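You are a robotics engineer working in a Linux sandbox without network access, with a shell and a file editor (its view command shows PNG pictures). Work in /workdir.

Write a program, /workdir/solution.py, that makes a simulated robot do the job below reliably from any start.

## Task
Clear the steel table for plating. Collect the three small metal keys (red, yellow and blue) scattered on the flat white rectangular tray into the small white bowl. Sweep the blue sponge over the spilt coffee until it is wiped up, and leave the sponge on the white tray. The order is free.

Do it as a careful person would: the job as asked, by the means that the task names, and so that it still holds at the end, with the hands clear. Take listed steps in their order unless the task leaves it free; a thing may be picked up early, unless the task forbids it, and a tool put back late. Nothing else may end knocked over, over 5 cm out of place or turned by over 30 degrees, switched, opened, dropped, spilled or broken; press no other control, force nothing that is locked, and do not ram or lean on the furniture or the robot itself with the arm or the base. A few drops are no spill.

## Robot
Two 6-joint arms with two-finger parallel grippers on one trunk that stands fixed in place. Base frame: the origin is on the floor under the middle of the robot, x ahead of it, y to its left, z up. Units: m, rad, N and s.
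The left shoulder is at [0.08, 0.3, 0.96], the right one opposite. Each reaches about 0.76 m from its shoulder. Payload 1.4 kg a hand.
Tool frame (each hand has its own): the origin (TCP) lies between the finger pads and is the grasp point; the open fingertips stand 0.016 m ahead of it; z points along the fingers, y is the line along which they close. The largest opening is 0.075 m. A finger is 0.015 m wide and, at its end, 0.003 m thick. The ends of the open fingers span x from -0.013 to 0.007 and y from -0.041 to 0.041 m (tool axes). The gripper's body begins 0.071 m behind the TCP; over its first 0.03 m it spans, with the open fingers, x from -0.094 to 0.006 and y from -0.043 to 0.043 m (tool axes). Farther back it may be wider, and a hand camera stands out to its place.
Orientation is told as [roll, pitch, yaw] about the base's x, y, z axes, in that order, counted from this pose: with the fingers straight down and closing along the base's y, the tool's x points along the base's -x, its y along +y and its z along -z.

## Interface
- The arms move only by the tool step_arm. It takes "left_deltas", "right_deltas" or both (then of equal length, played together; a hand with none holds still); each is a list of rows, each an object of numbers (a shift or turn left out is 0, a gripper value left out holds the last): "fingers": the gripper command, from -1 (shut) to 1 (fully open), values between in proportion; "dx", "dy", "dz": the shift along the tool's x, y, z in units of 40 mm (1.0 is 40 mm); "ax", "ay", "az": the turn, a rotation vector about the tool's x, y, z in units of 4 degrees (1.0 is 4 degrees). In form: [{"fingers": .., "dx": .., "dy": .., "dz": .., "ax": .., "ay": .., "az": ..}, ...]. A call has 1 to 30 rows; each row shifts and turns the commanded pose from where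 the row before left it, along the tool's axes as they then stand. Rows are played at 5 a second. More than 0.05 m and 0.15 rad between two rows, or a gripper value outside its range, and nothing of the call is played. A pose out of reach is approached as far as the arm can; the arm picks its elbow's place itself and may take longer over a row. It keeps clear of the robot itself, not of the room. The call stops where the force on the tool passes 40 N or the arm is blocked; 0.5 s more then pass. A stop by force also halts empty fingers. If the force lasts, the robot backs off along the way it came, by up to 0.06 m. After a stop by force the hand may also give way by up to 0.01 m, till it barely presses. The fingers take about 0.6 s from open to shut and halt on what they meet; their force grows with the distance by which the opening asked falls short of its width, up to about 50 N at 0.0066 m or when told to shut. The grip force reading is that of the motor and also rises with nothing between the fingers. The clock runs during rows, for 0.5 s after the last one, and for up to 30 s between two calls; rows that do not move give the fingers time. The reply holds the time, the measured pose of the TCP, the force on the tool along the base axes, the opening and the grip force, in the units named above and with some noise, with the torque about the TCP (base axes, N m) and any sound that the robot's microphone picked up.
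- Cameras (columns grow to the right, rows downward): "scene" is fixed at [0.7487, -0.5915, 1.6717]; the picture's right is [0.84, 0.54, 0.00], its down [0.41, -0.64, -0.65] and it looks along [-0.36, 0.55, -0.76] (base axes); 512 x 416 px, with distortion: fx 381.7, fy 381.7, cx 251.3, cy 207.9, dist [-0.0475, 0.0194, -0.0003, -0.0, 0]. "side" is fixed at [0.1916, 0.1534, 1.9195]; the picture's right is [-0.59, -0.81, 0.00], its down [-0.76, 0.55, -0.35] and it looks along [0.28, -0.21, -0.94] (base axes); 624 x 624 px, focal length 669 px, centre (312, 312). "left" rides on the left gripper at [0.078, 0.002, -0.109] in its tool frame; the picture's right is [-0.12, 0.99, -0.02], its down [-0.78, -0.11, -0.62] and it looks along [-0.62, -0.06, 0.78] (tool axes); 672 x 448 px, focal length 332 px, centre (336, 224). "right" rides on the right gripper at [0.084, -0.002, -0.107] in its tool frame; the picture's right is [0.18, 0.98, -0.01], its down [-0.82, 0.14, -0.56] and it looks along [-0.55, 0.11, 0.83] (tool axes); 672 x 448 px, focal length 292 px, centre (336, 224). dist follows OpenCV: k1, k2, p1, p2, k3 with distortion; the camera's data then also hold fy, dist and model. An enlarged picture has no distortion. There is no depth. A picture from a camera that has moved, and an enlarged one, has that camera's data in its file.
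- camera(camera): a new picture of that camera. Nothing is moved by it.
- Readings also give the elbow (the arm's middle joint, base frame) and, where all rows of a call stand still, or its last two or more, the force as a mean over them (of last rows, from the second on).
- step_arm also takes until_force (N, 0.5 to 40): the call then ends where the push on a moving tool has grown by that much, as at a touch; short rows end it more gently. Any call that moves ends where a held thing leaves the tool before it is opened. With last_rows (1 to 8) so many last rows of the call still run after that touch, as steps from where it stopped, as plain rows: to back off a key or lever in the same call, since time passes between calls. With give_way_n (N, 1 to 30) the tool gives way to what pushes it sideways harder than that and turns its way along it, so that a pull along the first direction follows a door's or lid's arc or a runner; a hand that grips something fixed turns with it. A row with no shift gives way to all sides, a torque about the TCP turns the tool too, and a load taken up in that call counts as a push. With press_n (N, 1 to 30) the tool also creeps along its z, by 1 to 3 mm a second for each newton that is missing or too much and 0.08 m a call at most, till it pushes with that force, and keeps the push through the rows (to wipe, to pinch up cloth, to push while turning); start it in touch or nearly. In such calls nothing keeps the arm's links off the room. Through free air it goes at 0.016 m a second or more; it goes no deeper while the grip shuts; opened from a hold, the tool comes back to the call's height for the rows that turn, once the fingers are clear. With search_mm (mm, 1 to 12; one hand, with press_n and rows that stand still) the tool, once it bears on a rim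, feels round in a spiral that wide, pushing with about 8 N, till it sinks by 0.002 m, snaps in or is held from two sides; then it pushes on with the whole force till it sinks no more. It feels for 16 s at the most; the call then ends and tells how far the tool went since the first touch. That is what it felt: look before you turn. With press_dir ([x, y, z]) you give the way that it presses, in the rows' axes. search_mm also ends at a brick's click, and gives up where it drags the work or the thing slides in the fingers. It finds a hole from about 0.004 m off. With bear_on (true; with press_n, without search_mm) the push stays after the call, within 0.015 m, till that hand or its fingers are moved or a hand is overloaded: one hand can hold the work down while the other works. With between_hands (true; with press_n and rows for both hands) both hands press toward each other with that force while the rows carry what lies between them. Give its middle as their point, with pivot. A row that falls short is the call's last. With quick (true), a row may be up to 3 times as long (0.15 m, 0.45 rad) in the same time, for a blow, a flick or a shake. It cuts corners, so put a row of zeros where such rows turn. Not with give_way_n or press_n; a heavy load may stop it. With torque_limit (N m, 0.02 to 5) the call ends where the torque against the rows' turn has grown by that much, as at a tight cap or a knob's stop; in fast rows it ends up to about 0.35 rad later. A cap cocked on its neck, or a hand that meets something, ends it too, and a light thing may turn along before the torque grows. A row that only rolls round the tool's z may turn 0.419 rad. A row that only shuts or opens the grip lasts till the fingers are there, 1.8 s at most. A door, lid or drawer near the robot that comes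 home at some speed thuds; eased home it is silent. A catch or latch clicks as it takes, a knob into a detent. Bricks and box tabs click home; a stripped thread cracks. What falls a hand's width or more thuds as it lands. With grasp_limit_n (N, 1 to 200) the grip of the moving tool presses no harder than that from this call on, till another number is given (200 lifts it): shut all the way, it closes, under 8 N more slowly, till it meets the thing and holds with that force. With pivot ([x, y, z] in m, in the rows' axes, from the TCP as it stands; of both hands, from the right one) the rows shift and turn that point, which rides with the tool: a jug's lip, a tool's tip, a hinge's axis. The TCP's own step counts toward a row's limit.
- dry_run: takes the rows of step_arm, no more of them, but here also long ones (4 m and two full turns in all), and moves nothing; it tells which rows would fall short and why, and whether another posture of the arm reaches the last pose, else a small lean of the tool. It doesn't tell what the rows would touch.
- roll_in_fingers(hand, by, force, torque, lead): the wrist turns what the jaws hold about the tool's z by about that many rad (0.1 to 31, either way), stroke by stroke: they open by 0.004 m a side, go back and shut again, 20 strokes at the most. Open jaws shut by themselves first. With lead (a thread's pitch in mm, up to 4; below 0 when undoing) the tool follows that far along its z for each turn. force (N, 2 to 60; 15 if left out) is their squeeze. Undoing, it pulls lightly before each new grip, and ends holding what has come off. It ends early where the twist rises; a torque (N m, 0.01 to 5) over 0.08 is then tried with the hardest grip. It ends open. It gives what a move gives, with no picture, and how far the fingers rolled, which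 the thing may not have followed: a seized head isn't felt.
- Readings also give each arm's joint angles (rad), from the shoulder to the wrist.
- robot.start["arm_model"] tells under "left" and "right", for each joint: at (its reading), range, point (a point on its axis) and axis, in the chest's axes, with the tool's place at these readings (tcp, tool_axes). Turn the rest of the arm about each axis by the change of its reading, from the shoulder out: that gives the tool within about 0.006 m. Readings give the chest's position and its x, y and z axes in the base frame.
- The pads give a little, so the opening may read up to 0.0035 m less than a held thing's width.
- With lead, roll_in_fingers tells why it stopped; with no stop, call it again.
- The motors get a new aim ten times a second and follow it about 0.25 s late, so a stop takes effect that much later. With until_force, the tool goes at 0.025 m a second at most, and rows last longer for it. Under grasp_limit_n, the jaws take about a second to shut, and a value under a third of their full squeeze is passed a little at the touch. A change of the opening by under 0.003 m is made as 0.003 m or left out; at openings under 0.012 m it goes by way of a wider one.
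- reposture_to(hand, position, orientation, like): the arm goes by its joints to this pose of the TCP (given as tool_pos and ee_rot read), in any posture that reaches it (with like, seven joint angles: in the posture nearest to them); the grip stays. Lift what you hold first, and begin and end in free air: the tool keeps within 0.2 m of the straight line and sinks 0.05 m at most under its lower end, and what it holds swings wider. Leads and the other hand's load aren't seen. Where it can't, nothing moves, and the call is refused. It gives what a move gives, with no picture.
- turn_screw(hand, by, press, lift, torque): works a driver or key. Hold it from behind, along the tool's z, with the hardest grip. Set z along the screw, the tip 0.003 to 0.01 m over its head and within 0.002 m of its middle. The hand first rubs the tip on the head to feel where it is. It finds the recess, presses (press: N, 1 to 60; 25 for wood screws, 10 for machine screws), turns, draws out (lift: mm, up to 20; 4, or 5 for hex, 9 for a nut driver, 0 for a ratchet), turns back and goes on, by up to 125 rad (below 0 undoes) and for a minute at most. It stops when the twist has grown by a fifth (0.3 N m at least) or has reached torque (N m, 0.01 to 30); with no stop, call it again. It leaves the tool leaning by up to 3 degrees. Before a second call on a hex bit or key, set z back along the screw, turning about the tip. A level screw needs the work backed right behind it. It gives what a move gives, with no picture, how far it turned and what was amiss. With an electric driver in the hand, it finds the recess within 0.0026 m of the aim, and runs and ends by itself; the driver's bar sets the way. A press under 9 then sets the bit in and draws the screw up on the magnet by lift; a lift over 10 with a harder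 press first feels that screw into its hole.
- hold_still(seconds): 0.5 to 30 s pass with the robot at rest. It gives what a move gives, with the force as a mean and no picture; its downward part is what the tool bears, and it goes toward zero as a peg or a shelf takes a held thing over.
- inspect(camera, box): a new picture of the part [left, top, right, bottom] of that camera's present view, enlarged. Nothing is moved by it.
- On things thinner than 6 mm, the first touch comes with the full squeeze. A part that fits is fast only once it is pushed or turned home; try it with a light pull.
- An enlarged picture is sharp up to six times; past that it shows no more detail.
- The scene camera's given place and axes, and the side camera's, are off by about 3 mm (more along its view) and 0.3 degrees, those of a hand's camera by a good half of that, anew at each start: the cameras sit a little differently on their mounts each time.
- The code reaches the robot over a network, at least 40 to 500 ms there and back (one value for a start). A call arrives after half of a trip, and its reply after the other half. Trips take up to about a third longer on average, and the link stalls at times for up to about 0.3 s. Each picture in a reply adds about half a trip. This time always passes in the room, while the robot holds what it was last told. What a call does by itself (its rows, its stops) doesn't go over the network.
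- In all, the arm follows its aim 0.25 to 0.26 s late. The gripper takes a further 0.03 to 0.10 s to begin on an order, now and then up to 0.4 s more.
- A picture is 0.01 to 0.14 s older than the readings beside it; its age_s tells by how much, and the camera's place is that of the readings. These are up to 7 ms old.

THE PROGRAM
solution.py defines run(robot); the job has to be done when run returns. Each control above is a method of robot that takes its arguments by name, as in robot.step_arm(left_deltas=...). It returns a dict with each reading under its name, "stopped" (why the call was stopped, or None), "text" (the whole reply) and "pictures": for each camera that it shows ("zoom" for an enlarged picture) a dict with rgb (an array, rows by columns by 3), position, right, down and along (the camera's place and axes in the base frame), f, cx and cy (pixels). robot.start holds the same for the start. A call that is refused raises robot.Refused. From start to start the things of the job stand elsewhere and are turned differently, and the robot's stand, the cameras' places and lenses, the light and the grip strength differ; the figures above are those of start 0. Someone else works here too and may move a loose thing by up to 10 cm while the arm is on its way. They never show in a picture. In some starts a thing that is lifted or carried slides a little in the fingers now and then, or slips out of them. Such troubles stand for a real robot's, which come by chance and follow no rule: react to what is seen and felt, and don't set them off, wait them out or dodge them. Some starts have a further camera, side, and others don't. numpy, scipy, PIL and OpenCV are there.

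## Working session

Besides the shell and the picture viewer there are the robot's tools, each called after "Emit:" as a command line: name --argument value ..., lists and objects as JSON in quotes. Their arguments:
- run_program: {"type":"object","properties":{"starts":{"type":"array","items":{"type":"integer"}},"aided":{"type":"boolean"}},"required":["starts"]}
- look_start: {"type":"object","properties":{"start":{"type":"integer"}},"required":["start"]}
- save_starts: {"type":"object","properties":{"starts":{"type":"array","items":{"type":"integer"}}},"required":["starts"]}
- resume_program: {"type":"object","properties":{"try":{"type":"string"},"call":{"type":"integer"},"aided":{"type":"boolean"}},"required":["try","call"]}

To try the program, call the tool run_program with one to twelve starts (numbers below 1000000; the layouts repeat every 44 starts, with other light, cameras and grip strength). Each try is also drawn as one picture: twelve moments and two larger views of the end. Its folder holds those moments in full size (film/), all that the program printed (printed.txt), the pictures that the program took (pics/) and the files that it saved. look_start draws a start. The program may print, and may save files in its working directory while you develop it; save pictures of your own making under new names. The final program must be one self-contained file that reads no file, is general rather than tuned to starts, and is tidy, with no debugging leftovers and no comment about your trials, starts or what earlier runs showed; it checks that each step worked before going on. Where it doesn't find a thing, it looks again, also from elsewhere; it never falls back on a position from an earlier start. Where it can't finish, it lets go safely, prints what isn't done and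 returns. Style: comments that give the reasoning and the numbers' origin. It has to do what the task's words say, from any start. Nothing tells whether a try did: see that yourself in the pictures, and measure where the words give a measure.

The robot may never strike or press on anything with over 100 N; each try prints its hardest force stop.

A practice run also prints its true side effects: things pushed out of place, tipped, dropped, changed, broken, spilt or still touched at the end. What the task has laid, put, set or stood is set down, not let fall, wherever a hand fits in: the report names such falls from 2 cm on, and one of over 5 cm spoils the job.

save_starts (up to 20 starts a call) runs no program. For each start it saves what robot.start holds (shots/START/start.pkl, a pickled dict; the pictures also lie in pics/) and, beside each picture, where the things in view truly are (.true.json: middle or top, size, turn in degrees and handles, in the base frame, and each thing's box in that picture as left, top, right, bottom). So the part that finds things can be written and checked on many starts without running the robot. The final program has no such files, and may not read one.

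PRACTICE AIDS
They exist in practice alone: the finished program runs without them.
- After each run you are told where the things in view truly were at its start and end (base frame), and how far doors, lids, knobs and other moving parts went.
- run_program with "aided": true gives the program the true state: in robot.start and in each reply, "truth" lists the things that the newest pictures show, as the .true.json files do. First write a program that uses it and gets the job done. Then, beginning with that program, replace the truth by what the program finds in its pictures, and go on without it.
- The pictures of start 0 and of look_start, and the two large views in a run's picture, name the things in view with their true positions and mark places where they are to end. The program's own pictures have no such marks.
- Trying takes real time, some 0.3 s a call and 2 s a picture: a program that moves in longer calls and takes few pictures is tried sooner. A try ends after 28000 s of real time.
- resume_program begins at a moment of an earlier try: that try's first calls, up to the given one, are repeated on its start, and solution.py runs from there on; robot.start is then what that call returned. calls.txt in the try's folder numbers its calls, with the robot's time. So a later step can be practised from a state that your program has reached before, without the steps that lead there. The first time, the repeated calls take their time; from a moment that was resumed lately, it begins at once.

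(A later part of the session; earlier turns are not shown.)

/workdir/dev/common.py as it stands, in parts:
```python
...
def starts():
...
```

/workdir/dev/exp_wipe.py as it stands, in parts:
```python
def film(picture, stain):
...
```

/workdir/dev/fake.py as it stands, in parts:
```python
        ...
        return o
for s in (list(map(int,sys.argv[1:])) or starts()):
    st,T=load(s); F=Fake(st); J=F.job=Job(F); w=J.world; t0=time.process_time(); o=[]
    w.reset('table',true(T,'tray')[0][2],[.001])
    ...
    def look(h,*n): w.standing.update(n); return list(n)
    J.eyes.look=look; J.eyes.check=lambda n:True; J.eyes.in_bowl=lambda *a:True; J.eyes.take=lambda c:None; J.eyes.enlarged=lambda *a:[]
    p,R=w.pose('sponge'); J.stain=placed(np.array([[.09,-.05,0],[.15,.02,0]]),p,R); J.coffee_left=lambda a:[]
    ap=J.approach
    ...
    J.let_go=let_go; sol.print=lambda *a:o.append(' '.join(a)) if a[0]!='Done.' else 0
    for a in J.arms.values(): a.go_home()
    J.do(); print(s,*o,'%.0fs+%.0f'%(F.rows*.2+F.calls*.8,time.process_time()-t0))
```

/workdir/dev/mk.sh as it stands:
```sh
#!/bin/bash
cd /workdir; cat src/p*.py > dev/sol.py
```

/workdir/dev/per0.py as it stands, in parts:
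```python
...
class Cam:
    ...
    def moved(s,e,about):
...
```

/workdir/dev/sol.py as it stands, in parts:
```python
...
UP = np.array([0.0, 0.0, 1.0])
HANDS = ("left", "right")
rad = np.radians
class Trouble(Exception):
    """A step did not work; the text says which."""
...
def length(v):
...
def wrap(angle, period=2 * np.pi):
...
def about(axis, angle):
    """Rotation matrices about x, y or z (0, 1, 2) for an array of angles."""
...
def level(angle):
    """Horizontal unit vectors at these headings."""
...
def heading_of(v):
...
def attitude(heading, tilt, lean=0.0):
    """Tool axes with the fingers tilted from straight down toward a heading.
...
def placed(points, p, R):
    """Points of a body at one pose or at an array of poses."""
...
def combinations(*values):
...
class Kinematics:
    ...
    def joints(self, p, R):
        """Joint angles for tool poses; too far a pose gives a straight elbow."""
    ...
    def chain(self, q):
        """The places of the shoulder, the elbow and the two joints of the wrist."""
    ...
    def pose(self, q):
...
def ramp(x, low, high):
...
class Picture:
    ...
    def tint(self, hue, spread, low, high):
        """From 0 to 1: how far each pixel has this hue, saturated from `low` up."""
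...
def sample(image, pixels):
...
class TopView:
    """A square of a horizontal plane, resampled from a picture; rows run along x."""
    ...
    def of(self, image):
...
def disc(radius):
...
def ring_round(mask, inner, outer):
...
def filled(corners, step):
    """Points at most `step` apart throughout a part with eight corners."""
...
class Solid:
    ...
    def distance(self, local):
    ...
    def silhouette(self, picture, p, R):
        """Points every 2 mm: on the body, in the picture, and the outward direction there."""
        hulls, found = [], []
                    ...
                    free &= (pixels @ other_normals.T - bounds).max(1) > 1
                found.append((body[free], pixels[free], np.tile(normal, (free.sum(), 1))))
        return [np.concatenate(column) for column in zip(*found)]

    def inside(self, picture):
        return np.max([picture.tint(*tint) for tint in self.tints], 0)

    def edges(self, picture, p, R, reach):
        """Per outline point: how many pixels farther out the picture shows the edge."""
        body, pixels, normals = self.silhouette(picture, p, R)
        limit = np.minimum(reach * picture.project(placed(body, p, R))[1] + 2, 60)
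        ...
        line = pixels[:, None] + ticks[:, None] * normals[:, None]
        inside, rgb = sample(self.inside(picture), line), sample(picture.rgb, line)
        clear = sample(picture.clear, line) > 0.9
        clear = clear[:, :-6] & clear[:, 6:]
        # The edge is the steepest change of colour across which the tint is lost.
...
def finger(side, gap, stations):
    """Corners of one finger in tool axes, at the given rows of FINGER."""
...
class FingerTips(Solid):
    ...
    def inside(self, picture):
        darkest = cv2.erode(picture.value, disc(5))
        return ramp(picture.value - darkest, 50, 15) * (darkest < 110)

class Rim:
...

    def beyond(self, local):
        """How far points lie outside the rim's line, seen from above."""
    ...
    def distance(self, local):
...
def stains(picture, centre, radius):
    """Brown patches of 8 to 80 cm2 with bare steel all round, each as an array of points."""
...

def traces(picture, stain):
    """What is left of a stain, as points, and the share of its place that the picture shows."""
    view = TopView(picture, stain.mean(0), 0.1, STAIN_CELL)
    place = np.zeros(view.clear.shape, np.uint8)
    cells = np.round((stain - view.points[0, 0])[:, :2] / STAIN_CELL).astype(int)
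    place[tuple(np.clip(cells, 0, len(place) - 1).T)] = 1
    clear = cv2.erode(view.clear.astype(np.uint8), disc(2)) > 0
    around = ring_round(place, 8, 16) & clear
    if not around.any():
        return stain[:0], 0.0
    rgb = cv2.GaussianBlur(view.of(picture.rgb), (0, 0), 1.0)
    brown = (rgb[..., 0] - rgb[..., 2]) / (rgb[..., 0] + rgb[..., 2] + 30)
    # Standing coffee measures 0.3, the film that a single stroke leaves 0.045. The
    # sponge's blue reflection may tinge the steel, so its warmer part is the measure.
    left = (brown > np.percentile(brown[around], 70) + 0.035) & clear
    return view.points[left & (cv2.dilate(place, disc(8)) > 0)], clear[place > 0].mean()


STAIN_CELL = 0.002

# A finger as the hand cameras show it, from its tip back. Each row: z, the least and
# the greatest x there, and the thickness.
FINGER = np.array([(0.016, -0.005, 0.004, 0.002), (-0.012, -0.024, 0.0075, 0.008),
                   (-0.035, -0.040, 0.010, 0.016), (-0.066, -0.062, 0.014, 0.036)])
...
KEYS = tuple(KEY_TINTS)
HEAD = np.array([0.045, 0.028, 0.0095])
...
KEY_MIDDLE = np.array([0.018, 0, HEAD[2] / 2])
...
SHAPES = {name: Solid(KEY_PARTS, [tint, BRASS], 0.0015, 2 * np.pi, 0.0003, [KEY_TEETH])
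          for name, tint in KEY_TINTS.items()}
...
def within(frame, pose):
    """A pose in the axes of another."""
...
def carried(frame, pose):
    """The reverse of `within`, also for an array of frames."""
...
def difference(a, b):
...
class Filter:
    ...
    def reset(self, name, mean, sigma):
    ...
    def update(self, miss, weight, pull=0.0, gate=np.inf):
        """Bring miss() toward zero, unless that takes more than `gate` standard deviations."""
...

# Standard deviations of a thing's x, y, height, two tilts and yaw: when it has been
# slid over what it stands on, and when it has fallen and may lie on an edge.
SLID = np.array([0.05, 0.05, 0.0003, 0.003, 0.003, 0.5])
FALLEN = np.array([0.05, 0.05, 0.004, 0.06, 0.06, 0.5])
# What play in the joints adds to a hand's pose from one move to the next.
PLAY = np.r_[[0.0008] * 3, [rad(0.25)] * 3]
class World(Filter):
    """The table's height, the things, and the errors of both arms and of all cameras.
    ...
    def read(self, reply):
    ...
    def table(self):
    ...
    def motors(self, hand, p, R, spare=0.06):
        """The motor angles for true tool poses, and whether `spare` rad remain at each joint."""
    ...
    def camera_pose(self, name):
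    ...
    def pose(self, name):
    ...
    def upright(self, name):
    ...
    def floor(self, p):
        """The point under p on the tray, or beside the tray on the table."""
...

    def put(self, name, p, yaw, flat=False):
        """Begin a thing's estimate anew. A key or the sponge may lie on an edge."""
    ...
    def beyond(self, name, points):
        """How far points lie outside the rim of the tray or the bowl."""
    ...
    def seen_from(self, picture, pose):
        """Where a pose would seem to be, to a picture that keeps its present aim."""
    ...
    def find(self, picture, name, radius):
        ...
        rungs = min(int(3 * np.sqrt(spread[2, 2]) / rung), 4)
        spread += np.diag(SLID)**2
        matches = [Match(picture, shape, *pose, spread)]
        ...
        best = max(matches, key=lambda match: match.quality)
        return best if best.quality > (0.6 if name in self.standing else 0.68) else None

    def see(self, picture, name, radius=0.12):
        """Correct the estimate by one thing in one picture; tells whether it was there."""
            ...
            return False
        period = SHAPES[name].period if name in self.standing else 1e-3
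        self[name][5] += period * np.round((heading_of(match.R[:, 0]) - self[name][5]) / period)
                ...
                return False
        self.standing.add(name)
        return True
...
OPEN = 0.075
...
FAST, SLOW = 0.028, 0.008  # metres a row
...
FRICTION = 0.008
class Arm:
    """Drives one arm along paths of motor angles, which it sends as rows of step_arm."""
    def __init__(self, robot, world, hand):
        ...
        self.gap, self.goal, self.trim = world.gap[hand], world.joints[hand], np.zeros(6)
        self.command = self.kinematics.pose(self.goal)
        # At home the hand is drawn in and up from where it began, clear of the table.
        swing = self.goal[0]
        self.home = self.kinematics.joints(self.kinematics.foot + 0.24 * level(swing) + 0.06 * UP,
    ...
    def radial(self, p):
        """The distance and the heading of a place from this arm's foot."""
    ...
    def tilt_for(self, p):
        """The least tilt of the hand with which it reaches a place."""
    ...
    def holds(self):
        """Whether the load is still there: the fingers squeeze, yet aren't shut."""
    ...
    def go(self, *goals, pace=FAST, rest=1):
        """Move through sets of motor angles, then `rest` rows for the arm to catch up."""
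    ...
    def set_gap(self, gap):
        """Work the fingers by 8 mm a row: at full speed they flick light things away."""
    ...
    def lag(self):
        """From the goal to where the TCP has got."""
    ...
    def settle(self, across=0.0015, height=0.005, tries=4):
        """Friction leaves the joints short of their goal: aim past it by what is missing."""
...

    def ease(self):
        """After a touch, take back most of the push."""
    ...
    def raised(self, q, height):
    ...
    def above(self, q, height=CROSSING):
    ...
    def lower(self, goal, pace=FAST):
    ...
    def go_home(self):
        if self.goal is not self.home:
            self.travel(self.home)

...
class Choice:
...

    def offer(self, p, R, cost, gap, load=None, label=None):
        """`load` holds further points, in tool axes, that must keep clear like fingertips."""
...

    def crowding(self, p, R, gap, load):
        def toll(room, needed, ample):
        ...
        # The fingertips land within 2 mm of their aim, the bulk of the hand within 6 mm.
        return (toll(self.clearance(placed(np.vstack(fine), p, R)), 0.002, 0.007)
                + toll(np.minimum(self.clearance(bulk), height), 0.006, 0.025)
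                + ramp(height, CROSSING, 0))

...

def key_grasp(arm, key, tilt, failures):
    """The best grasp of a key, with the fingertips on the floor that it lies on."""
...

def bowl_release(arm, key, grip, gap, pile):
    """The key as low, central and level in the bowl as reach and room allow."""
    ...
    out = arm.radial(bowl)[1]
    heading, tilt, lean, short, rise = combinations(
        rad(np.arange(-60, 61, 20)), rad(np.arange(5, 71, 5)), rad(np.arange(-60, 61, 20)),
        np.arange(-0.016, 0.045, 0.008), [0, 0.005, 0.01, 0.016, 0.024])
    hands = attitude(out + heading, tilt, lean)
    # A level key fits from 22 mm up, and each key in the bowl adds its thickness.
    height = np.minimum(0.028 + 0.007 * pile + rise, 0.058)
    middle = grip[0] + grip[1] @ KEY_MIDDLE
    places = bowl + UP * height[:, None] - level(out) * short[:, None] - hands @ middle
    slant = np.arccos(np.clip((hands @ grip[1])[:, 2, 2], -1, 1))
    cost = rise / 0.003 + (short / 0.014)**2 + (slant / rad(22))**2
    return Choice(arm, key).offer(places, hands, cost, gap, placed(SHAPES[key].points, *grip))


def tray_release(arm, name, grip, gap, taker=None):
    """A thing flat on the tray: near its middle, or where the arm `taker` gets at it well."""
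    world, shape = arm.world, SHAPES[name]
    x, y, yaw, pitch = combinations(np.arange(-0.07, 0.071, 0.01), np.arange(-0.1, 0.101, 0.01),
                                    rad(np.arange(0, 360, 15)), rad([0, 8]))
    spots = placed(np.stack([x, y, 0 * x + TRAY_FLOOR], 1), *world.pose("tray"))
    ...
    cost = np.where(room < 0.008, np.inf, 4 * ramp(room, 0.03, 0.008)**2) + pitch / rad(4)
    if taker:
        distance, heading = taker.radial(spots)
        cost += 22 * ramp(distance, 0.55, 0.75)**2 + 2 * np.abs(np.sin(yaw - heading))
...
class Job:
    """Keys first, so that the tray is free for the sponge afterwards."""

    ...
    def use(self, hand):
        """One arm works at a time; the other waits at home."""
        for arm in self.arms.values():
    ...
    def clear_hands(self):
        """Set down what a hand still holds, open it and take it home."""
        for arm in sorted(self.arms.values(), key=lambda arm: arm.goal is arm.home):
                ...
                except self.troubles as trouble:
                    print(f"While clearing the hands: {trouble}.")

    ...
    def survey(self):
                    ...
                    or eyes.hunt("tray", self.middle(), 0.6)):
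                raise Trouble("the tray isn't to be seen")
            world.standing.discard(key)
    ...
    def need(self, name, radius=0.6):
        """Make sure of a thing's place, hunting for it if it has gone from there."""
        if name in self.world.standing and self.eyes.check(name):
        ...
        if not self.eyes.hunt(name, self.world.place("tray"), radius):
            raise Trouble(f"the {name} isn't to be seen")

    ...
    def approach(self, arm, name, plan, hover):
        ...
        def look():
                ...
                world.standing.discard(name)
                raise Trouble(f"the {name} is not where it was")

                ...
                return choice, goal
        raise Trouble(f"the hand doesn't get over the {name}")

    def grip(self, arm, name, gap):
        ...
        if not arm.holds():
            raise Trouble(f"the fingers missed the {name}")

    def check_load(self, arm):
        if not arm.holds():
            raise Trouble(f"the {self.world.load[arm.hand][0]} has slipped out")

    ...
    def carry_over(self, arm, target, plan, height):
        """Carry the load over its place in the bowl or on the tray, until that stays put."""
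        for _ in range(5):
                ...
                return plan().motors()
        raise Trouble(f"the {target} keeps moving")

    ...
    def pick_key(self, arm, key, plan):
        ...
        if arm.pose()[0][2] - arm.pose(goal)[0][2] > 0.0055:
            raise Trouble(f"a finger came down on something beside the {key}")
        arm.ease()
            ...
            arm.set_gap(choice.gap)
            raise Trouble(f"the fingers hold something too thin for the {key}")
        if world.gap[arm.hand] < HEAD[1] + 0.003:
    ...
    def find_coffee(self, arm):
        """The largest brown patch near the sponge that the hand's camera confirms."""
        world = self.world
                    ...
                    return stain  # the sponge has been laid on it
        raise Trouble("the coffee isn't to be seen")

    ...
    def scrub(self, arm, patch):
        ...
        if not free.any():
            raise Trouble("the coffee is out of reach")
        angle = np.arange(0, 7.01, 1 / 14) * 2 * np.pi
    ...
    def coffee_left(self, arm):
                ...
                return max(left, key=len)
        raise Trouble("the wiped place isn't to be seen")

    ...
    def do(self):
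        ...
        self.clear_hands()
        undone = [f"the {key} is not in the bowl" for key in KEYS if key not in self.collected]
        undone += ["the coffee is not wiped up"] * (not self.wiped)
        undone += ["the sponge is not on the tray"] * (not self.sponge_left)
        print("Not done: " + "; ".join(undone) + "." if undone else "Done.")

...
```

```bash
cd /workdir; cp -r src /tmp/src_v1; cat > /tmp/ed.py <<'E'
import re
def sub(f,a,b):
    p='/workdir/src/'+f; import glob; p=glob.glob(p+'*')[0]; s=open(p).read(); assert s.count(a)==1,(f,a,s.count(a)); open(p,'w').write(s.replace(a,b))
def between(f,a,z,b):
    p='/workdir/src/'+f; import glob; p=glob.glob(p+'*')[0]; s=open(p).read(); assert s.count(a)==1,(f,a,s.count(a)); i=s.index(a); j=s.index(z,i) if z else len(s); open(p,'w').write(s[:i]+b+s[j:])
E
cp /tmp/ed.py dev/ed.py; cd dev; cat > /tmp/e1.py <<'E'
from ed import *
# ---- vision
sub('p2','''        """Points every 2 mm: on the body, in the picture, and the outward direction there."""''',
'''        """Points every 2 mm: on the body, in the picture, the way outward, and their part."""''')
sub('p2','''                found.append((body[free], pixels[free], np.tile(normal, (free.sum(), 1))))''',
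'''                found.append((body[free], pixels[free], np.tile(normal, (free.sum(), 1)),
                              np.full(free.sum(), index)))''')
sub('p2','''        return np.max([picture.tint(*tint) for tint in self.tints], 0)
''','''        """Per part: how far each pixel has its colour."""
        return [picture.tint(*tint) for tint in self.tints]
''')
sub('p2','body, pixels, normals = self.silhouette','body, pixels, normals, part = self.silhouette')
sub('p2','''        inside, rgb = sample(self.inside(picture), line), sample(picture.rgb, line)
        clear = sample(picture.clear, line) > 0.9
''','''        inside = np.choose(part[:, None], [sample(tint, line) for tint in self.inside(picture)])
        rgb, clear = sample(picture.rgb, line), sample(picture.clear, line) > 0.9
''')
sub('p2','return ramp(picture.value - darkest, 50, 15) * (darkest < 110)','return [ramp(picture.value - darkest, 50, 15) * (darkest < 110)]')
between('p2','def traces(','STAIN_CELL = ','''def traces(picture, stain):
    """The points at which a stain still shows, or None if its place is hidden."""
    view = TopView(picture, stain.mean(0), 0.1, STAIN_CELL)
    place = np.zeros(view.clear.shape, np.uint8)
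    cells = np.round((stain - view.points[0, 0])[:, :2] / STAIN_CELL).astype(int)
    place[tuple(np.clip(cells, 0, len(place) - 1).T)] = 1
    clear = cv2.erode(view.clear.astype(np.uint8), disc(2)) > 0
    on, beside, around = (mask & clear for mask in (
        ring_round(place == 0, 1, 7), ring_round(place, 1, 7), ring_round(place, 8, 16)))
    if clear[place > 0].mean() < 0.9 or not around.any():
        return None
    rgb = cv2.GaussianBlur(view.of(picture.rgb), (0, 0), 1.0)
    brown = (rgb[..., 0] - rgb[..., 2]) / (rgb[..., 0] + rgb[..., 2] + 30)
    # Standing coffee measures 0.3. Reflections tinge the steel by up to a tenth of that,
    # but softly, so a far thinner film still shows as a step along the stain's outline.
    spots = (brown > np.percentile(brown[around], 70) + 0.035) & clear
    spots = view.points[spots & (cv2.dilate(place, disc(8)) > 0)]
    if len(spots) * STAIN_CELL**2 > 0.4e-4:
        return spots
    return stain if brown[on].mean() > brown[beside].mean() + 0.004 else stain[:0]


''')
# ---- world
between('p3','    def put(','    def beyond(','''    def put(self, name, p, yaw):
        """Begin a thing's estimate anew. A key or the sponge may lie aslant on another thing."""
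        loose = isinstance(SHAPES[name], Solid)
        p = self.floor(p) if loose else np.r_[p[:2], self.table]
        points = placed(SHAPES[name].points, p, about(2, yaw))
        aslant = loose and self.clearance(points[None], name)[0] < 0.001
        self.reset(name, [*(p - UP * self.table), 0, 0, yaw], ASLANT if aslant else FLAT)

    def clearance(self, points, but):
        """Per set of points: its least distance from the things on the table, but for one."""
        gaps = [np.ones(len(points))]
        for name in self.standing - {but}:
            p, R = self.pose(name)
            if length(points[:, 0] - p).min() < SHAPES[name].radius + 0.25:
                gaps.append(SHAPES[name].distance((points - p) @ R).min(1))
        return np.min(gaps, 0)

''')
between('p3',"# Standard deviations of a thing's","# What play",'''# Standard deviations of the x, y, height, two tilts and yaw of a thing newly found:
# when it lies flat, and when it may rest on a rim or on another thing.
FLAT = np.array([0.05, 0.05, 0.0003, 0.003, 0.003, 0.5])
ASLANT = np.array([0.05, 0.05, 0.005, 0.08, 0.08, 0.5])
''')
sub('p3','np.diag(SLID)','np.diag(FLAT)')
between('p3','''        period = SHAPES[name].period if''','''        self.standing.add(name)''','''        yaw, period = heading_of(match.R[:, 0]), SHAPES[name].period
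        self[name][5] += period * np.round((yaw - self[name][5]) / period)

        def miss():
            return difference(self.seen_from(picture, self.pose(name)), (match.p, match.R))

        if not (name in self.standing and self.update(miss, match.weight, match.pull, gate=4.5)):
            # The thing is new, or no error of arm or camera explains this: it has been moved.
            if match.quality < 0.7:
                return False
            self.put(name, match.p, yaw)
            if not self.update(miss, match.weight, match.pull, gate=6):
                return False
''')
sub('p3','''best.quality > (0.6 if name in self.standing else 0.68) else None''','''best.quality > 0.6 else None''')
# ---- motion
sub('p4','''        self.command = self.kinematics.pose(self.goal)
''','''        self.command = self.kinematics.pose(self.goal)
        self.source = None  # the motor angles at which it picked up its load
''')
sub('p4','''    def ease(self):''','''    def touch_down(self, goal):
        """Sink until something bears the hand, and tell how far over the goal that is."""
        depth, height = 0.003, np.inf
        for _ in range(3):
            self.go(self.raised(goal, -depth), pace=SLOW)
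            before, height = height, self.pose()[0][2] - self.pose(goal)[0][2]
            if height < 0.0015 or height > before - 0.001:
                break
            depth = min(depth + height + 0.002, 2 * FRICTION)
        return height

    def ease(self):''')
sub('p4','''        if self.goal is not self.home:
            self.travel(self.home)''','''        """Out of the way. A load could slip out, so it is kept over the table."""
        if self.holds():
            self.travel(self.above(self.source))
        elif self.goal is not self.home:
            self.travel(self.home)''')
# ---- plan
between('p6','    def offer(','    def crowding(','''    def offer(self, p, R, cost, gap, load=None, label=None, further=lambda some: 0):
        """`load` holds points, in tool axes, that must keep clear like the fingertips.

        The poses are examined from the cheapest on, and only while they can still win;
        `further` gives more costs for those with the given indices.
        """
        q, reached = self.world.motors(self.arm.hand, p, R)
        # A wrist near its middle and an elbow not stretched leave room to correct.
        cost = cost + 0.3 * q[:, 4]**2 + 0.25 * q[:, 5]**2 + ramp(q[:, 2], 0.5, 0.25)
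        order = np.flatnonzero(reached)[np.argsort(cost[reached])][:4000]
        for first in range(0, len(order), 40):
            some = order[first:first + 40]
            if cost[some[0]] >= self.cost:
                break
            total = cost[some] + self.crowding(p[some], R[some], gap, load) + further(some)
            if total.min() < self.cost:
                best = some[total.argmin()]
                self.cost, self.pose = total.min(), (p[best], R[best])
                self.gap, self.label = gap, label
        return self

''')
sub('p6','''        return (toll(self.clearance(placed(np.vstack(fine), p, R)), 0.002, 0.007)
                + toll(np.minimum(self.clearance(bulk), height), 0.006, 0.025)
''','''        fine = placed(np.vstack(fine), p, R)
        return (toll(self.world.clearance(fine, self.touched), 0.002, 0.007)
                + toll(np.minimum(self.world.clearance(bulk, self.touched), height), 0.006, 0.025)
''')
between('p6','def key_grasp(','def bowl_release(','''def standing_on(spots, hands):
    """The places of the TCP at which the pads are over these spots and the tips touch them."""
    lowest = placed(finger(1, 0, [0]) - PAD, np.zeros(3), hands)[..., 2:].min(-2)
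    return spots - hands @ PAD - UP * lowest


def key_grasp(arm, key, tilt, failures):
    """The best grasp of a key, with the fingertips on the floor that it lies on."""
    choice = Choice(arm, key)
    p, R = arm.world.pose(key)
    for index, (cost, middle, angle, width) in enumerate(KEY_GRIPS):
        side, tilts = combinations([-1, 1], rad(np.arange(5, 53, 2.5)))
        hands = attitude(heading_of(R[:, 0]) + angle + side * np.pi / 2, tilts)
        places = standing_on(arm.world.floor(p + R @ middle), hands)
        cost = cost + 1.5 * failures.count((key, index)) + ((tilts - tilt) / rad(25))**2
        for margin, risk in ((0.007, 0.0), (0.004, 1.0)):
            # Nothing else may stand where the fingertips close.
            swept = np.vstack([filled(finger(side, width + margin * k, [0, 1]), 0.007)
                               for side in (-1, 1) for k in (-1, 0.5)])
            choice.offer(places, hands, cost + risk, width + 2 * margin, swept, (key, index))
    return choice


def taking_cost(arm, key, spots, yaws):
    """Roughly what key_grasp would cost with the key at each of these places; 12 at most."""
    out, tilts, costs = arm.radial(spots)[1], rad(np.arange(20, 48, 2.5)), []
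    for cost, middle, angle, width in KEY_GRIPS:
        if not middle.any():
            heading = out + wrap(yaws + angle + np.pi / 2 - out, np.pi)
            hands = attitude(heading[:, None], tilts)
            # 5 mm of reach are kept in hand, as the key won't come to lie just there.
            places = standing_on((spots + 0.005 * level(out))[:, None], hands)
            reached = arm.world.motors(arm.hand, places, hands)[1]
            hands = attitude(heading, tilts[reached.argmax(1)])
            cost += Choice(arm, key).crowding(standing_on(spots, hands), hands, width + 0.014, None)
            costs.append(np.where(reached.any(1), cost, np.inf))
    return np.minimum(np.min(costs, 0), 12)


def remoteness(arm, spots):
    """The cost of a place's distance: from 0.55 m on, the hand can turn less and less."""
    return 22 * ramp(arm.radial(spots)[0], 0.55, 0.75)**2


def key_press(arm, key):
    """The shut fingertips on top of a key's head.

    Rolled so that its camera clears the table, the hand reaches 6 cm farther than to grasp.
    """
    p, R = arm.world.pose(key)
    out = arm.radial(p)[1]
    short, heading, tilt, roll = combinations([0, 0.006], rad([-20, 0, 20]),
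                                              rad(np.arange(10, 61, 2)), rad([-90, -70, 0, 70, 90]))
    hands = attitude(out + heading, tilt) @ about(2, roll)
    places = standing_on(p + R[:, 2] * HEAD[2] - level(out) * short[:, None], hands)
    return Choice(arm, key).offer(places, hands, short / 0.002 + (tilt / rad(40))**2, 0.0)


def key_drag(arm, key, press):
    """Where to the pressing hand slides a key, clear of all else, so that it can be grasped."""
    world, (p, R) = arm.world, arm.world.upright(key)
    heading, far = combinations(rad(np.arange(0, 360, 15)), np.arange(0.02, 0.101, 0.01))
    shifts = level(heading) * far[:, None]
    spots, outline = world.floor(p) + shifts, placed(SHAPES[key].points, world.floor(p), R)
    room = np.min([world.clearance(outline + share * shifts[:, None], key)
                   for share in (0.5, 0.75, 1)], 0)
    cost = np.where(room < 0.003, np.inf, far / 0.04 + remoteness(arm, spots))
    return Choice(arm, key).offer(
        press[0] + shifts, np.tile(press[1], (len(far), 1, 1)), cost, 0.0,
        further=lambda some: taking_cost(arm, key, spots[some], world[key][5]))


def sponge_grasp(arm, tilt):
    """Across the sponge's width, with the fingertips 10 mm over its underside."""
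    p, R = arm.world.pose("sponge")
    side, tilts, back = combinations([0, np.pi], rad(np.arange(15, 51, 2.5)), [0, 0.012, 0.024])
    heading = heading_of(R[:, 0]) + side
    hands = attitude(heading, tilts)
    places = p + UP * 0.015 - level(heading) * back[:, None] - hands @ PAD * UP
    # A grip 4 mm behind the middle carries the sponge as far as a degree more of tilt.
    cost = ((tilts + rad(back / 0.004) - tilt) / rad(6))**2 + (back / 0.016)**2
    return Choice(arm, "sponge").offer(places, hands, cost, OPEN)


''')
between('p6','    heading, tilt, lean, short, rise = ','def tray_release(','''    heading, tilt, lean, short, rise = combinations(
        rad(np.arange(-60, 61, 20)), rad(np.r_[5:55:5, 55:71:3]), rad(np.arange(-60, 61, 15)),
        np.arange(-0.016, 0.033, 0.008), [0, 0.005, 0.01, 0.016, 0.022, 0.028])
    hands = attitude(out + heading, tilt, lean)
    # A level key fits from 22 mm up, and each key in the bowl adds its thickness. From
    # 55 mm, the most that is allowed, its middle sinks by 45 mm to the bowl's floor.
    height = np.minimum(0.028 + 0.007 * pile + rise, 0.055)
    middle = grip[0] + grip[1] @ KEY_MIDDLE
    places = bowl + UP * height[:, None] - level(out) * short[:, None] - hands @ middle
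    slant = np.arccos(np.clip((hands @ grip[1])[:, 2, 2], -1, 1))
    cost = (rise / 0.003 + 5 * ramp(height, 0.045, 0.055) + (short / 0.014)**2
            + (slant / rad(22))**2)
    # The key's ends may just touch the bowl, so it counts as a tenth smaller.
    load = placed(KEY_MIDDLE + 0.9 * (SHAPES[key].points - KEY_MIDDLE), *grip)
    return Choice(arm, key).offer(places, hands, cost, gap, load)


''')
between('p6','''    if taker:
''',None,'''    cost += remoteness(taker, spots) if taker else np.hypot(x, y) / 0.05
    return Choice(arm, name).offer(
        spots - hands @ grip[0], hands, cost, gap, placed(shape.points, *grip),
        further=lambda some: taking_cost(taker, name, spots[some], yaw[some]) if taker else 0)
''')
E
PYTHONPATH=. python /tmp/e1.py; cat > ../src/p7_job.py <<'E'


# ------------------------------------------------------------------- the job

SPONGE_GAP = 0.04  # squeezes the sponge with 7 to 10 N


class Job:
    """Keys first, so that the tray is free for the sponge afterwards."""

    def __init__(self, robot):
        self.troubles = (Trouble, robot.Refused)
        self.world = World(robot.start)
        self.arms = {hand: Arm(robot, self.world, hand) for hand in HANDS}
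        self.eyes = Eyes(robot, self.world, self.arms)
        self.collected, self.given_up = set(), set()
        self.shifted, self.failures = [], []  # keys laid or dragged elsewhere; grips that failed
        self.early_views, self.stain, self.coffee = [], None, None
        self.wiped = self.sponge_left = False

    def use(self, arm):
        """One arm works at a time; the other waits at home."""
        for other in self.arms.values():
            if other is not arm:
                other.go_home()
        return arm

    def attempt(self, step):
        try:
            step()
        except self.troubles as trouble:
            print(f"Setback: {trouble}.")
            self.clear_hands()

    def persist(self, step, done, tries):
        for _ in range(tries):
            if not done():
                self.attempt(step)
        return done()

    def clear_hands(self):
        """Set down what a hand still holds, open it and take it home."""
        for arm in sorted(self.arms.values(), key=lambda arm: arm.goal is arm.home):
            for step in (self.set_on_tray, self.put_back, self.withdraw, self.withdraw):
                try:
                    if arm.holds() or step == self.withdraw:
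                        step(arm)
                except self.troubles as trouble:
                    print(f"While clearing the hands: {trouble}.")

    def withdraw(self, arm):
        if self.world.load.pop(arm.hand, None):
            arm.set_gap(self.world.gap[arm.hand] + 0.03)
        arm.go_home()

    # -- finding

    def survey(self):
        world, eyes = self.world, self.eyes
        middle = np.array([0.35, 0, world.table])  # of what the arms reach
        if "tray" not in world.standing:
            # The tray is faint in a whole picture, so a key leads to it.
            key = next((key for key in KEYS[::-1] if eyes.hunt(key, middle, 0.7)), None)
            if not (key and eyes.hunt("tray", world.place(key), 0.15)
                    or eyes.hunt("tray", middle, 0.6)):
                raise Trouble("the tray isn't to be seen")
            world.standing.discard(key)
        tray = world.place("tray")
        for picture in eyes.enlarged(tray, 0.16):
            for key in KEYS:
                if key not in world.standing:
                    world.put(key, tray, 0)
                world.see(picture, key, 0.16)
        if "bowl" not in world.standing:
            eyes.hunt("bowl", tray, 0.45)
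        if "sponge" in world.standing or eyes.hunt("sponge", middle, 0.75):
            # The coffee is pictured now, before anything can come to cover it.
            self.early_views = list(eyes.enlarged(world.place("sponge"), 0.2))

    def need(self, name):
        """Make sure of a thing's place, hunting for it if it has gone from there."""
        if name in self.world.standing and self.eyes.check(name):
            return
        if not self.eyes.hunt(name, self.world.place("tray"), 0.55):
            raise Trouble(f"the {name} isn't to be seen")

    def locate_keys(self, keys):
        """Find out for each key whether it is in the bowl, lies elsewhere, or is lost."""
        world, eyes = self.world, self.eyes
        self.use(None)
        self.need("bowl")
        pictures = list(eyes.enlarged(world.place("bowl"), 0.1))
        for key in keys:
            inside = any(eyes.in_bowl(key, picture) for picture in pictures)
            if not inside and eyes.hunt(key, world.place("tray"), 0.55):
                inside = world.beyond("bowl", world.place(key)) < -0.02
            elif key in self.collected:
                inside = True  # it was seen there, and the later keys may cover it
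            elif not inside:
                arm = self.nearest(world.place("bowl"))
                arm.travel(arm.view_of(world.place("bowl")))
                inside = eyes.in_bowl(key, eyes.take(arm.hand))
            self.collected.discard(key)
            if inside:
                self.collected.add(key)
                world.standing.discard(key)
            elif key not in world.standing:
                self.given_up.add(key)

    def nearest(self, p):
        return min(self.arms.values(), key=lambda arm: arm.radial(p)[0])

    # -- picking up and setting down

    def approach(self, arm, name, plan, hover):
        """Bring the hand to `hover` over its grasp of a thing, by its own camera.

        The thing may be moved at any time, so the last picture is taken from just
        above it and has to agree with the plan. Gives the plan and the grasp's angles.
        """
        world = self.world

        def look():
            near = [other for other in (*KEYS, "tray", "bowl") if other in world.standing - {name}
                    and length(world.place(other) - world.place(name)) < 0.2]
            if name not in self.eyes.look(arm.hand, name, *near) and not self.eyes.check(name):
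                world.standing.discard(name)
                raise Trouble(f"the {name} is not where it was")

        arm.gap = max(arm.gap, 0.04)  # shut fingers hide what lies ahead
        arm.travel(arm.view_of(world.place(name)))
        # Without this a thing moved meanwhile would be taken for an error of the arm.
        self.eyes.check(name)
        look()
        for _ in range(4):
            choice = plan()
            goal, grasp = choice.motors(), within(world.upright(name), choice.pose)
            arm.gap = max(choice.gap, 0.02)
            arm.travel(arm.raised(goal, hover))
            look()
            aim = carried(world.upright(name), grasp)
            goal, reached = world.motors(arm.hand, *aim, spare=0.0)
            shift, twist = length(difference(aim, choice.pose).reshape(2, 3))
            if reached and shift < 0.012 and twist < rad(10):
                arm.gap = choice.gap
                arm.go(arm.raised(goal, hover - 0.004), pace=SLOW, rest=0)
                arm.settle()
                return choice, goal
        raise Trouble(f"the hand doesn't get over the {name}")

    def grip(self, arm, name, gap):
        world = self.world
        world.load[arm.hand] = name, within(arm.pose(), world.pose(name))
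        world.standing.discard(name)
        arm.source = world.joints[arm.hand]
        arm.set_gap(gap)
        if not arm.holds():
            raise Trouble(f"the fingers missed the {name}")

    def check_load(self, arm):
        if not arm.holds():
            raise Trouble(f"the {self.world.load[arm.hand][0]} has slipped out")

    def release_gap(self, arm):
        sponge = self.world.load[arm.hand][0] == "sponge"
        return OPEN if sponge else self.world.gap[arm.hand] + 0.012

    def let_go(self, arm):
        self.check_load(arm)
        arm.ease()
        arm.set_gap(self.release_gap(arm))
        name, grip = self.world.load.pop(arm.hand)
        p, R = carried(arm.pose(), grip)
        self.world.put(name, p, heading_of(R[:, 0]))
        arm.lift(pace=2 * SLOW)

    def carry_over(self, arm, target, plan):
        """Carry the load over its place in the bowl or on the tray, until that stays put."""
        for _ in range(5):
            before = self.world.place(target)
            arm.travel(arm.above(plan().motors()))
            self.check_load(arm)
            if not (self.eyes.look(arm.hand, target) or self.eyes.check(target)):
                arm.go_home()
                self.need(target)
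                arm.travel(arm.above(plan().motors()))
            if length(self.world.place(target) - before) < 0.012:
                return plan().motors()
        raise Trouble(f"the {target} keeps moving")

    def set_on_tray(self, arm, taker=None):
        name, grip = self.world.load[arm.hand]
        plan = functools.partial(tray_release, arm, name, grip, self.release_gap(arm), taker)
        self.set_down(arm, self.carry_over(arm, "tray", plan))

    def put_back(self, arm):
        self.set_down(arm, arm.source)

    def set_down(self, arm, goal):
        name = self.world.load[arm.hand][0]
        arm.travel(arm.raised(goal, 0.015))
        arm.touch_down(goal)
        self.let_go(arm)
        if not self.eyes.look(arm.hand, name):
            self.eyes.check(name)

    # -- keys

    def keys_left(self):
        return [key for key in KEYS if key not in self.collected | self.given_up]

    def move_a_key(self):
        unknown = [key for key in self.keys_left() if key not in self.world.standing]
        if unknown or "bowl" not in self.world.standing:
            self.locate_keys(unknown)
        options = [option for key in self.keys_left() for arm in self.arms.values()
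                   for option in self.ways_to_move(arm, key)]
        cost, action = min(options, key=lambda option: option[0], default=(np.inf, None))
        if cost == np.inf:
            self.given_up.update(self.keys_left())
        else:
            action()

    def ways_to_move(self, arm, key):
        """What an arm can do with a key, as pairs of a cost and an action.

        If it doesn't reach the bowl, it lays the key where the other arm gets it. A key
        that is too far or too hemmed in for a grasp is dragged to a better place first.
        """
        bowl = self.world.place("bowl")
        taker = self.nearest(bowl)
        if arm is taker or arm.radial(bowl)[0] < 0.66:
            taker = None
        # The key is to stay about level, so the grasp has the tilt that its goal calls for.
        tilt = rad(42) if taker else np.clip(arm.tilt_for(bowl), *rad([20, 40]))
        plan = functools.partial(key_grasp, arm, key, tilt, self.failures)
        grasp, again = plan(), 4 * self.shifted.count(key)
        if grasp.pose:
            cost, grip = grasp.cost, within(grasp.pose, self.world.upright(key))
            if taker:
                cost += tray_release(arm, key, grip, grasp.gap, taker).cost + 2 + again
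            yield cost, functools.partial(self.carry_key, arm, key, plan, taker)
        yield key_press(arm, key).cost + 14 + again, functools.partial(self.drag_key, arm, key)

    def carry_key(self, arm, key, plan, taker):
        choice, goal = self.approach(self.use(arm), key, plan, 0.022)
        self.failures.append(choice.label)
        self.pick_key(arm, key, choice, goal)
        if taker:
            self.shifted.append(key)
            self.set_on_tray(arm, taker)
        else:
            self.put_in_bowl(arm, key)
        self.failures.pop()

    def pick_key(self, arm, key, choice, goal):
        world = self.world
        # A rim or a key's head would stop the fingers 7 mm or more over the floor.
        if arm.touch_down(goal) > 0.0055:
            raise Trouble(f"a finger came down on something beside the {key}")
        arm.ease()
        self.grip(arm, key, 0.0)
        _, middle, angle, width = KEY_GRIPS[choice.label[1]]
        if world.gap[arm.hand] < 0.5 * min(width, HEAD[1]) - 0.004:
            arm.set_gap(choice.gap)
            raise Trouble(f"the fingers hold something too thin for the {key}")
        if world.gap[arm.hand] < HEAD[1] + 0.003:
            # Taken askew, the key has turned square to the fingers.
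            p, R = world.load[arm.hand][1]
            square = R @ about(2, wrap(angle - np.pi / 2, np.pi))
            world.load[arm.hand] = key, (p + (R - square) @ middle, square)
        arm.go(arm.raised(arm.goal, 0.025), pace=SLOW, rest=0)
        self.check_load(arm)

    def put_in_bowl(self, arm, key):
        world, eyes = self.world, self.eyes
        plan = functools.partial(bowl_release, arm, *world.load[arm.hand], self.release_gap(arm),
                                 len(self.collected))
        goal = self.carry_over(arm, "bowl", plan)
        arm.go(arm.above(goal), rest=0)
        arm.lower(goal, 1.5 * SLOW)
        arm.settle(0.006, 0.004, tries=1)
        self.let_go(arm)
        near = eyes.take(arm.hand)
        world.see(near, "bowl")
        pictures = itertools.chain([near], eyes.enlarged(world.place("bowl"), 0.1))
        if any(eyes.in_bowl(key, world.aim(picture)) for picture in pictures):
            self.collected.add(key)

    def drag_key(self, arm, key):
        world = self.world
        self.shifted.append(key)
        goal = self.approach(self.use(arm), key, functools.partial(key_press, arm, key), 0.022)[1]
        end = key_drag(arm, key, arm.pose(goal)).motors()
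        # Beside the key the fingertips would sink 9 mm deeper, and drag the tray instead.
        if abs(arm.touch_down(goal)) > 0.005:
            raise Trouble(f"the fingertips didn't land on the {key}")
        arm.go(*[arm.raised(q, -1.5 * FRICTION) for q in np.linspace(goal, end, 5)], pace=SLOW)
        arm.ease()
        arm.lift(pace=2 * SLOW)
        arm.go_home()
        self.eyes.check("tray")
        if not self.eyes.check(key):
            world.standing.discard(key)

    # -- coffee

    def find_coffee(self, arm):
        """The largest brown patch near the sponge that the hand's camera confirms."""
        world = self.world

        def candidates(picture, centre, radius):
            if picture.camera not in HANDS:
                picture.p, picture.R = world.camera_pose(picture.camera)
            found = [stain for stain in stains(picture, np.r_[centre[:2], world.table], radius)
                     if all(world.beyond(name, stain.mean(0)) > 0
                            for name in world.standing & {"tray", "bowl"})]
            return sorted(found, key=len, reverse=True)

        arm.travel(arm.view_of(world.place("sponge")))
        self.eyes.check("sponge")
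        near = self.eyes.take(arm.hand)
        world.see(near, "sponge")
        for picture in itertools.chain(self.early_views, [near], self.eyes.overviews()):
            for stain in candidates(picture, world.place("sponge"), 0.35)[:2]:
                self.use(arm).travel(arm.view_of(stain.mean(0)))
                for again in candidates(self.eyes.take(arm.hand), stain.mean(0), 0.09):
                    if length(again.mean(0) - stain.mean(0)) < 0.035:
                        return np.vstack([stain, again])
                if length(stain.mean(0) - world.place("sponge")) < 0.1:
                    return stain  # the sponge has been laid on it
        raise Trouble("the coffee isn't to be seen")

    def sponge_plan(self, arm):
        """The sponge stays flat, so its grasp has the tilt for the farthest place it goes to."""
        places = [(self.world.place("tray"), -0.03)]
        if not self.wiped:
            places.append((self.coffee.mean(0), 0.03))
        tilt = max(arm.tilt_for(p + farther * level(arm.radial(p)[1]) + 0.03 * UP)
                   for p, farther in places)
        return sponge_grasp(arm, np.clip(tilt + rad(3), *rad([25, 60])))

    def pick_sponge(self, arm):
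        goal = self.approach(arm, "sponge", functools.partial(self.sponge_plan, arm), 0.038)[1]
        arm.lower(goal, SLOW)
        arm.settle(0.004, 0.003, tries=1)
        if arm.lag()[2] > 0.008:
            raise Trouble("a finger came down on the sponge")
        self.grip(arm, "sponge", SPONGE_GAP)

    def scrub(self, arm):
        """Sweep the sponge over the coffee in ovals, pressing with a few newtons."""
        world, grip = self.world, self.world.load[arm.hand][1]
        centre = np.r_[(self.coffee.min(0) + self.coffee.max(0))[:2] / 2, world.table]
        axes = about(2, arm.radial(centre)[1])
        hand = about(2, -heading_of(grip[1].T[:, 2])) @ axes @ grip[1].T
        # Each point of the sweep is moved to the nearest one in reach and clear of the tray.
        x, y = combinations(*[np.arange(-0.06, 0.061, 0.004)] * 2)
        spots = placed(np.stack([x, y, 0 * x], 1), centre, axes)
        outline = placed(SHAPES["sponge"].points[::6], spots, hand @ grip[1])
        pressed = spots - UP * (FRICTION + 0.006) - hand @ grip[0]
        q, free = world.motors(arm.hand, pressed, hand, 0.03)
        free &= world.clearance(outline, "sponge") > 0.01
        if not free.any():
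            raise Trouble("the coffee is out of reach")
        angle = np.arange(0, 2.51, 1 / 14) * 2 * np.pi
        size = np.minimum(angle / np.pi, 1)
        # Each sweep takes up most of what is left, so several leave no film.
        for way in (1, -1, 1, -1, 1):
            path = [q[free][np.hypot(x[free] - 0.03 * u, y[free] - 0.04 * v).argmin()]
                    for u, v in zip(size * np.cos(angle), way * size * np.sin(angle))]
            arm.travel(arm.raised(path[0], 0.03), 0.03)
            self.check_load(arm)
            arm.go(path[0], pace=SLOW, rest=0)
            arm.go(*path, pace=0.025, rest=0)
        arm.lift(pace=2 * SLOW)
        self.check_load(arm)

    def coffee_left(self, arm):
        """What is still seen of the coffee; two cameras must agree, as one may see a reflection."""
        centre = self.stain.mean(0)
        pictures = list(self.eyes.enlarged(centre, 0.1))
        arm.travel(arm.view_of(centre))
        left = [traces(picture, self.stain) for picture in (*pictures, self.eyes.take(arm.hand))]
        left = sorted((points for points in left if points is not None), key=len)
        if not left:
            raise Trouble("the wiped place isn't to be seen")
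        return left[-2:][0]

    def wipe(self):
        world = self.world
        self.use(None)
        self.need("sponge")
        self.need("tray")
        if self.stain is None:
            self.stain = self.coffee = self.find_coffee(self.nearest(world.place("sponge")))
        arm = self.nearest(self.stain.mean(0))
        if self.wiped:
            arm = min(self.arms.values(), key=lambda arm: self.sponge_plan(arm).cost)
        self.sponge_left = False
        self.pick_sponge(self.use(arm))
        if not self.wiped:
            self.scrub(arm)
        self.set_on_tray(arm)
        self.check_sponge()
        if not self.wiped:
            self.coffee = self.coffee_left(arm)
            self.wiped = not len(self.coffee)

    def check_sponge(self):
        self.use(None)
        self.need("sponge")
        self.eyes.check("tray")
        outline = placed(SHAPES["sponge"].points, *self.world.pose("sponge"))
        self.sponge_left = self.world.beyond("tray", outline).max() < 0

    # -- the whole

    def review(self):
        """With the hands clear: is everything still as it was left?"""
        self.given_up.clear()
        self.locate_keys(KEYS)
        self.check_sponge()

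    def undone(self):
        return ([f"the {key} is not in the bowl" for key in KEYS if key not in self.collected]
                + ["the coffee is not wiped up"] * (not self.wiped)
                + ["the sponge is not on the tray"] * (not self.sponge_left))

    def do(self):
        for _ in range(2):
            if self.undone() and self.persist(self.survey, lambda: "tray" in self.world.standing, 2):
                self.persist(self.move_a_key, lambda: not self.keys_left(), 14)
                self.persist(self.wipe, lambda: self.wiped and self.sponge_left, 4)
                self.attempt(self.review)
        self.clear_hands()
        print("Not done: " + "; ".join(self.undone()) + "." if self.undone() else "Done.")


def run(robot):
    Job(robot).do()
E
./mk.sh; python - <<'E'
import re
s=open('fake.py').read()
s=s.replace("J.stain=placed(","J.stain=J.coffee=placed(").replace("J.eyes.in_bowl=lambda *a:True;","J.eyes.in_bowl=lambda k,p:w.beyond('bowl',w.place(k))<0; w.see=lambda *a:True; w.aim=lambda p:p;")
s=s.replace("    for a in J.arms.values(): a.go_home()\n","""    kd=KD
    def key_drag(arm,key,press):
        c=kd(arm,key,press)
        if c.pose: d=c.pose[0]-press[0]; w[key][:2]+=d[:2]; o.append('>D %.0f|'%(1e3*length(d)))
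        return c
    sol.key_drag=key_drag
    for a in J.arms.values(): a.go_home()
    if s0>=1000:
        rng=np.random.default_rng(s0); n=KEYS[rng.integers(3)]
        for _ in range(200):
            d=level(rng.uniform(0,7))*rng.uniform(.05,.1); pts=placed(SHAPES[n].points,*w.pose(n))+d
            if w.clearance(pts[None],n)[0]>0.001 and w.beyond('tray',pts).max()<0: w[n][:2]+=d[:2]; break
""").replace("for s in (list(map(int,sys.argv[1:])) or starts()):\n    st,T","KD=sol.key_drag\nfor s0 in (list(map(int,sys.argv[1:])) or starts()):\n    s=s0%1000; st,T").replace("print(s,*o,","print(s0,*o,")
open('fake.py','w').write(s)
E
python fake.py 6 26 31 1 16 27 25| cut -c1-300
```

```text
Traceback (most recent call last):
  File "/workdir/dev/fake.py", line 52, in <module>
    J.do(); print(s0,*o,'%.0fs+%.0f'%(F.rows*.2+F.calls*.8,time.process_time()-t0))
    ~~~~^^
  File "/workdir/dev/sol.py", line 1692, in do
    self.attempt(self.review)
    ~~~~~~~~~~~~^^^^^^^^^^^^^
  File "/workdir/dev/sol.py", line 1287, in attempt
    step()
    ~~~~^^
  File "/workdir/dev/sol.py", line 1679, in review
    self.locate_keys(KEYS)
    ~~~~~~~~~~~~~~~~^^^^^^
  File "/workdir/dev/sol.py", line 1352, in locate_keys
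    if not inside and eyes.hunt(key, world.place("tray"), 0.55):
                      ~~~~~~~~~^^^^^^^^^^^^^^^^^^^^^^^^^^^^^^^^
  File "/workdir/dev/sol.py", line 1052, in hunt
    for score, p, yaw in search(picture, shape, world.floor(centre), radius, 3, 0.05):
                         ~~~~~~^^^^^^^^^^^^^^^^^^^^^^^^^^^^^^^^^^^^^^^^^^^^^^^^^^^^^^
  File "/workdir/dev/sol.py", line 416, in search
    view = TopView(picture, middle, radius + shape.radius, shape.step)
  File "/workdir/dev/sol.py", line 198, in __init__
    self.pixels, scale = picture.project(self.points)
                         ^^^^^^^^^^^^^^^
AttributeError: 'NoneType' object has no attribute 'project'
```

```bash
cd /workdir/dev; sed -i 's/J.eyes.enlarged=lambda \*a:\[\]/J.eyes.enlarged=lambda *a:[None]/' fake.py; (python fake.py 6 26 31 1 > /tmp/a.txt 2>&1 & python fake.py 16 27 25 8 21 > /tmp/b.txt 2>&1; wait); cat /tmp/a.txt /tmp/b.txt | cut -c1-330
```

```text
Traceback (most recent call last):
  File "/workdir/dev/fake.py", line 52, in <module>
    J.do(); print(s0,*o,'%.0fs+%.0f'%(F.rows*.2+F.calls*.8,time.process_time()-t0))
    ~~~~^^
  File "/workdir/dev/sol.py", line 1692, in do
    self.attempt(self.review)
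    ~~~~~~~~~~~~^^^^^^^^^^^^^
  File "/workdir/dev/sol.py", line 1287, in attempt
    step()
    ~~~~^^
  File "/workdir/dev/sol.py", line 1679, in review
    self.locate_keys(KEYS)
    ~~~~~~~~~~~~~~~~^^^^^^
  File "/workdir/dev/sol.py", line 1352, in locate_keys
    if not inside and eyes.hunt(key, world.place("tray"), 0.55):
                      ~~~~~~~~~^^^^^^^^^^^^^^^^^^^^^^^^^^^^^^^^
  File "/workdir/dev/sol.py", line 1052, in hunt
    for score, p, yaw in search(picture, shape, world.floor(centre), radius, 3, 0.05):
                         ~~~~~~^^^^^^^^^^^^^^^^^^^^^^^^^^^^^^^^^^^^^^^^^^^^^^^^^^^^^^
  File "/workdir/dev/sol.py", line 416, in search
    view = TopView(picture, middle, radius + shape.radius, shape.step)
  File "/workdir/dev/sol.py", line 198, in __init__
    self.pixels, scale = picture.project(self.points)
                         ^^^^^^^^^^^^^^^
AttributeError: 'NoneType' object has no attribute 'project'
16 Ry g10 c2.7 t38 >B 8,38,s17| Rb g12 c4.3 t43 >B 8,40,s15| Rr g15 c5.9 t45 >B 8,42,s5| Ls g c1.0 t43 >T 24| 174s+12
27 Rr g13 c4.7 t45 >B 0,44,s0| Lb g c1.1 t34 >D 30| Rb g17 c6.6 t45 >B 8,35,s16| Ly g c2.1 t44 >D 100| Ly g c0.9 t30 >D 20| Ry g9 c5.9 t48 >B 8,42,s7| Ls g c0.4 t35 >T 26| 253s+32
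25 Ly g0 c0.7 t23 >B 8,28,s13| Lb g0 c0.7 t23 >B 0,35,s3| Lr g0 c0.9 t23 >B 0,42,s8| Ls g c0.4 t25 >T 33| 176s+1
8 Rr g9 c4.5 t43 >B 0,33,s23| Ry g9 c7.9 t43 >B 8,35,s18| Lb g0 c0.6 t35 >T 25| Rb g4 c1.6 t40 >B 0,42,s10| Ls g c0.4 t35 >T 27| 209s+10
21 Ry g12 c3.1 t35 >B 8,33,s16| Rr g7 c3.7 t43 >B 8,35,s8| Lb g0 c1.0 t35 >T 20| Rb g3 c1.5 t40 >B 0,42,s0| Ls g c0.4 t25 >T 33| 214s+18
```

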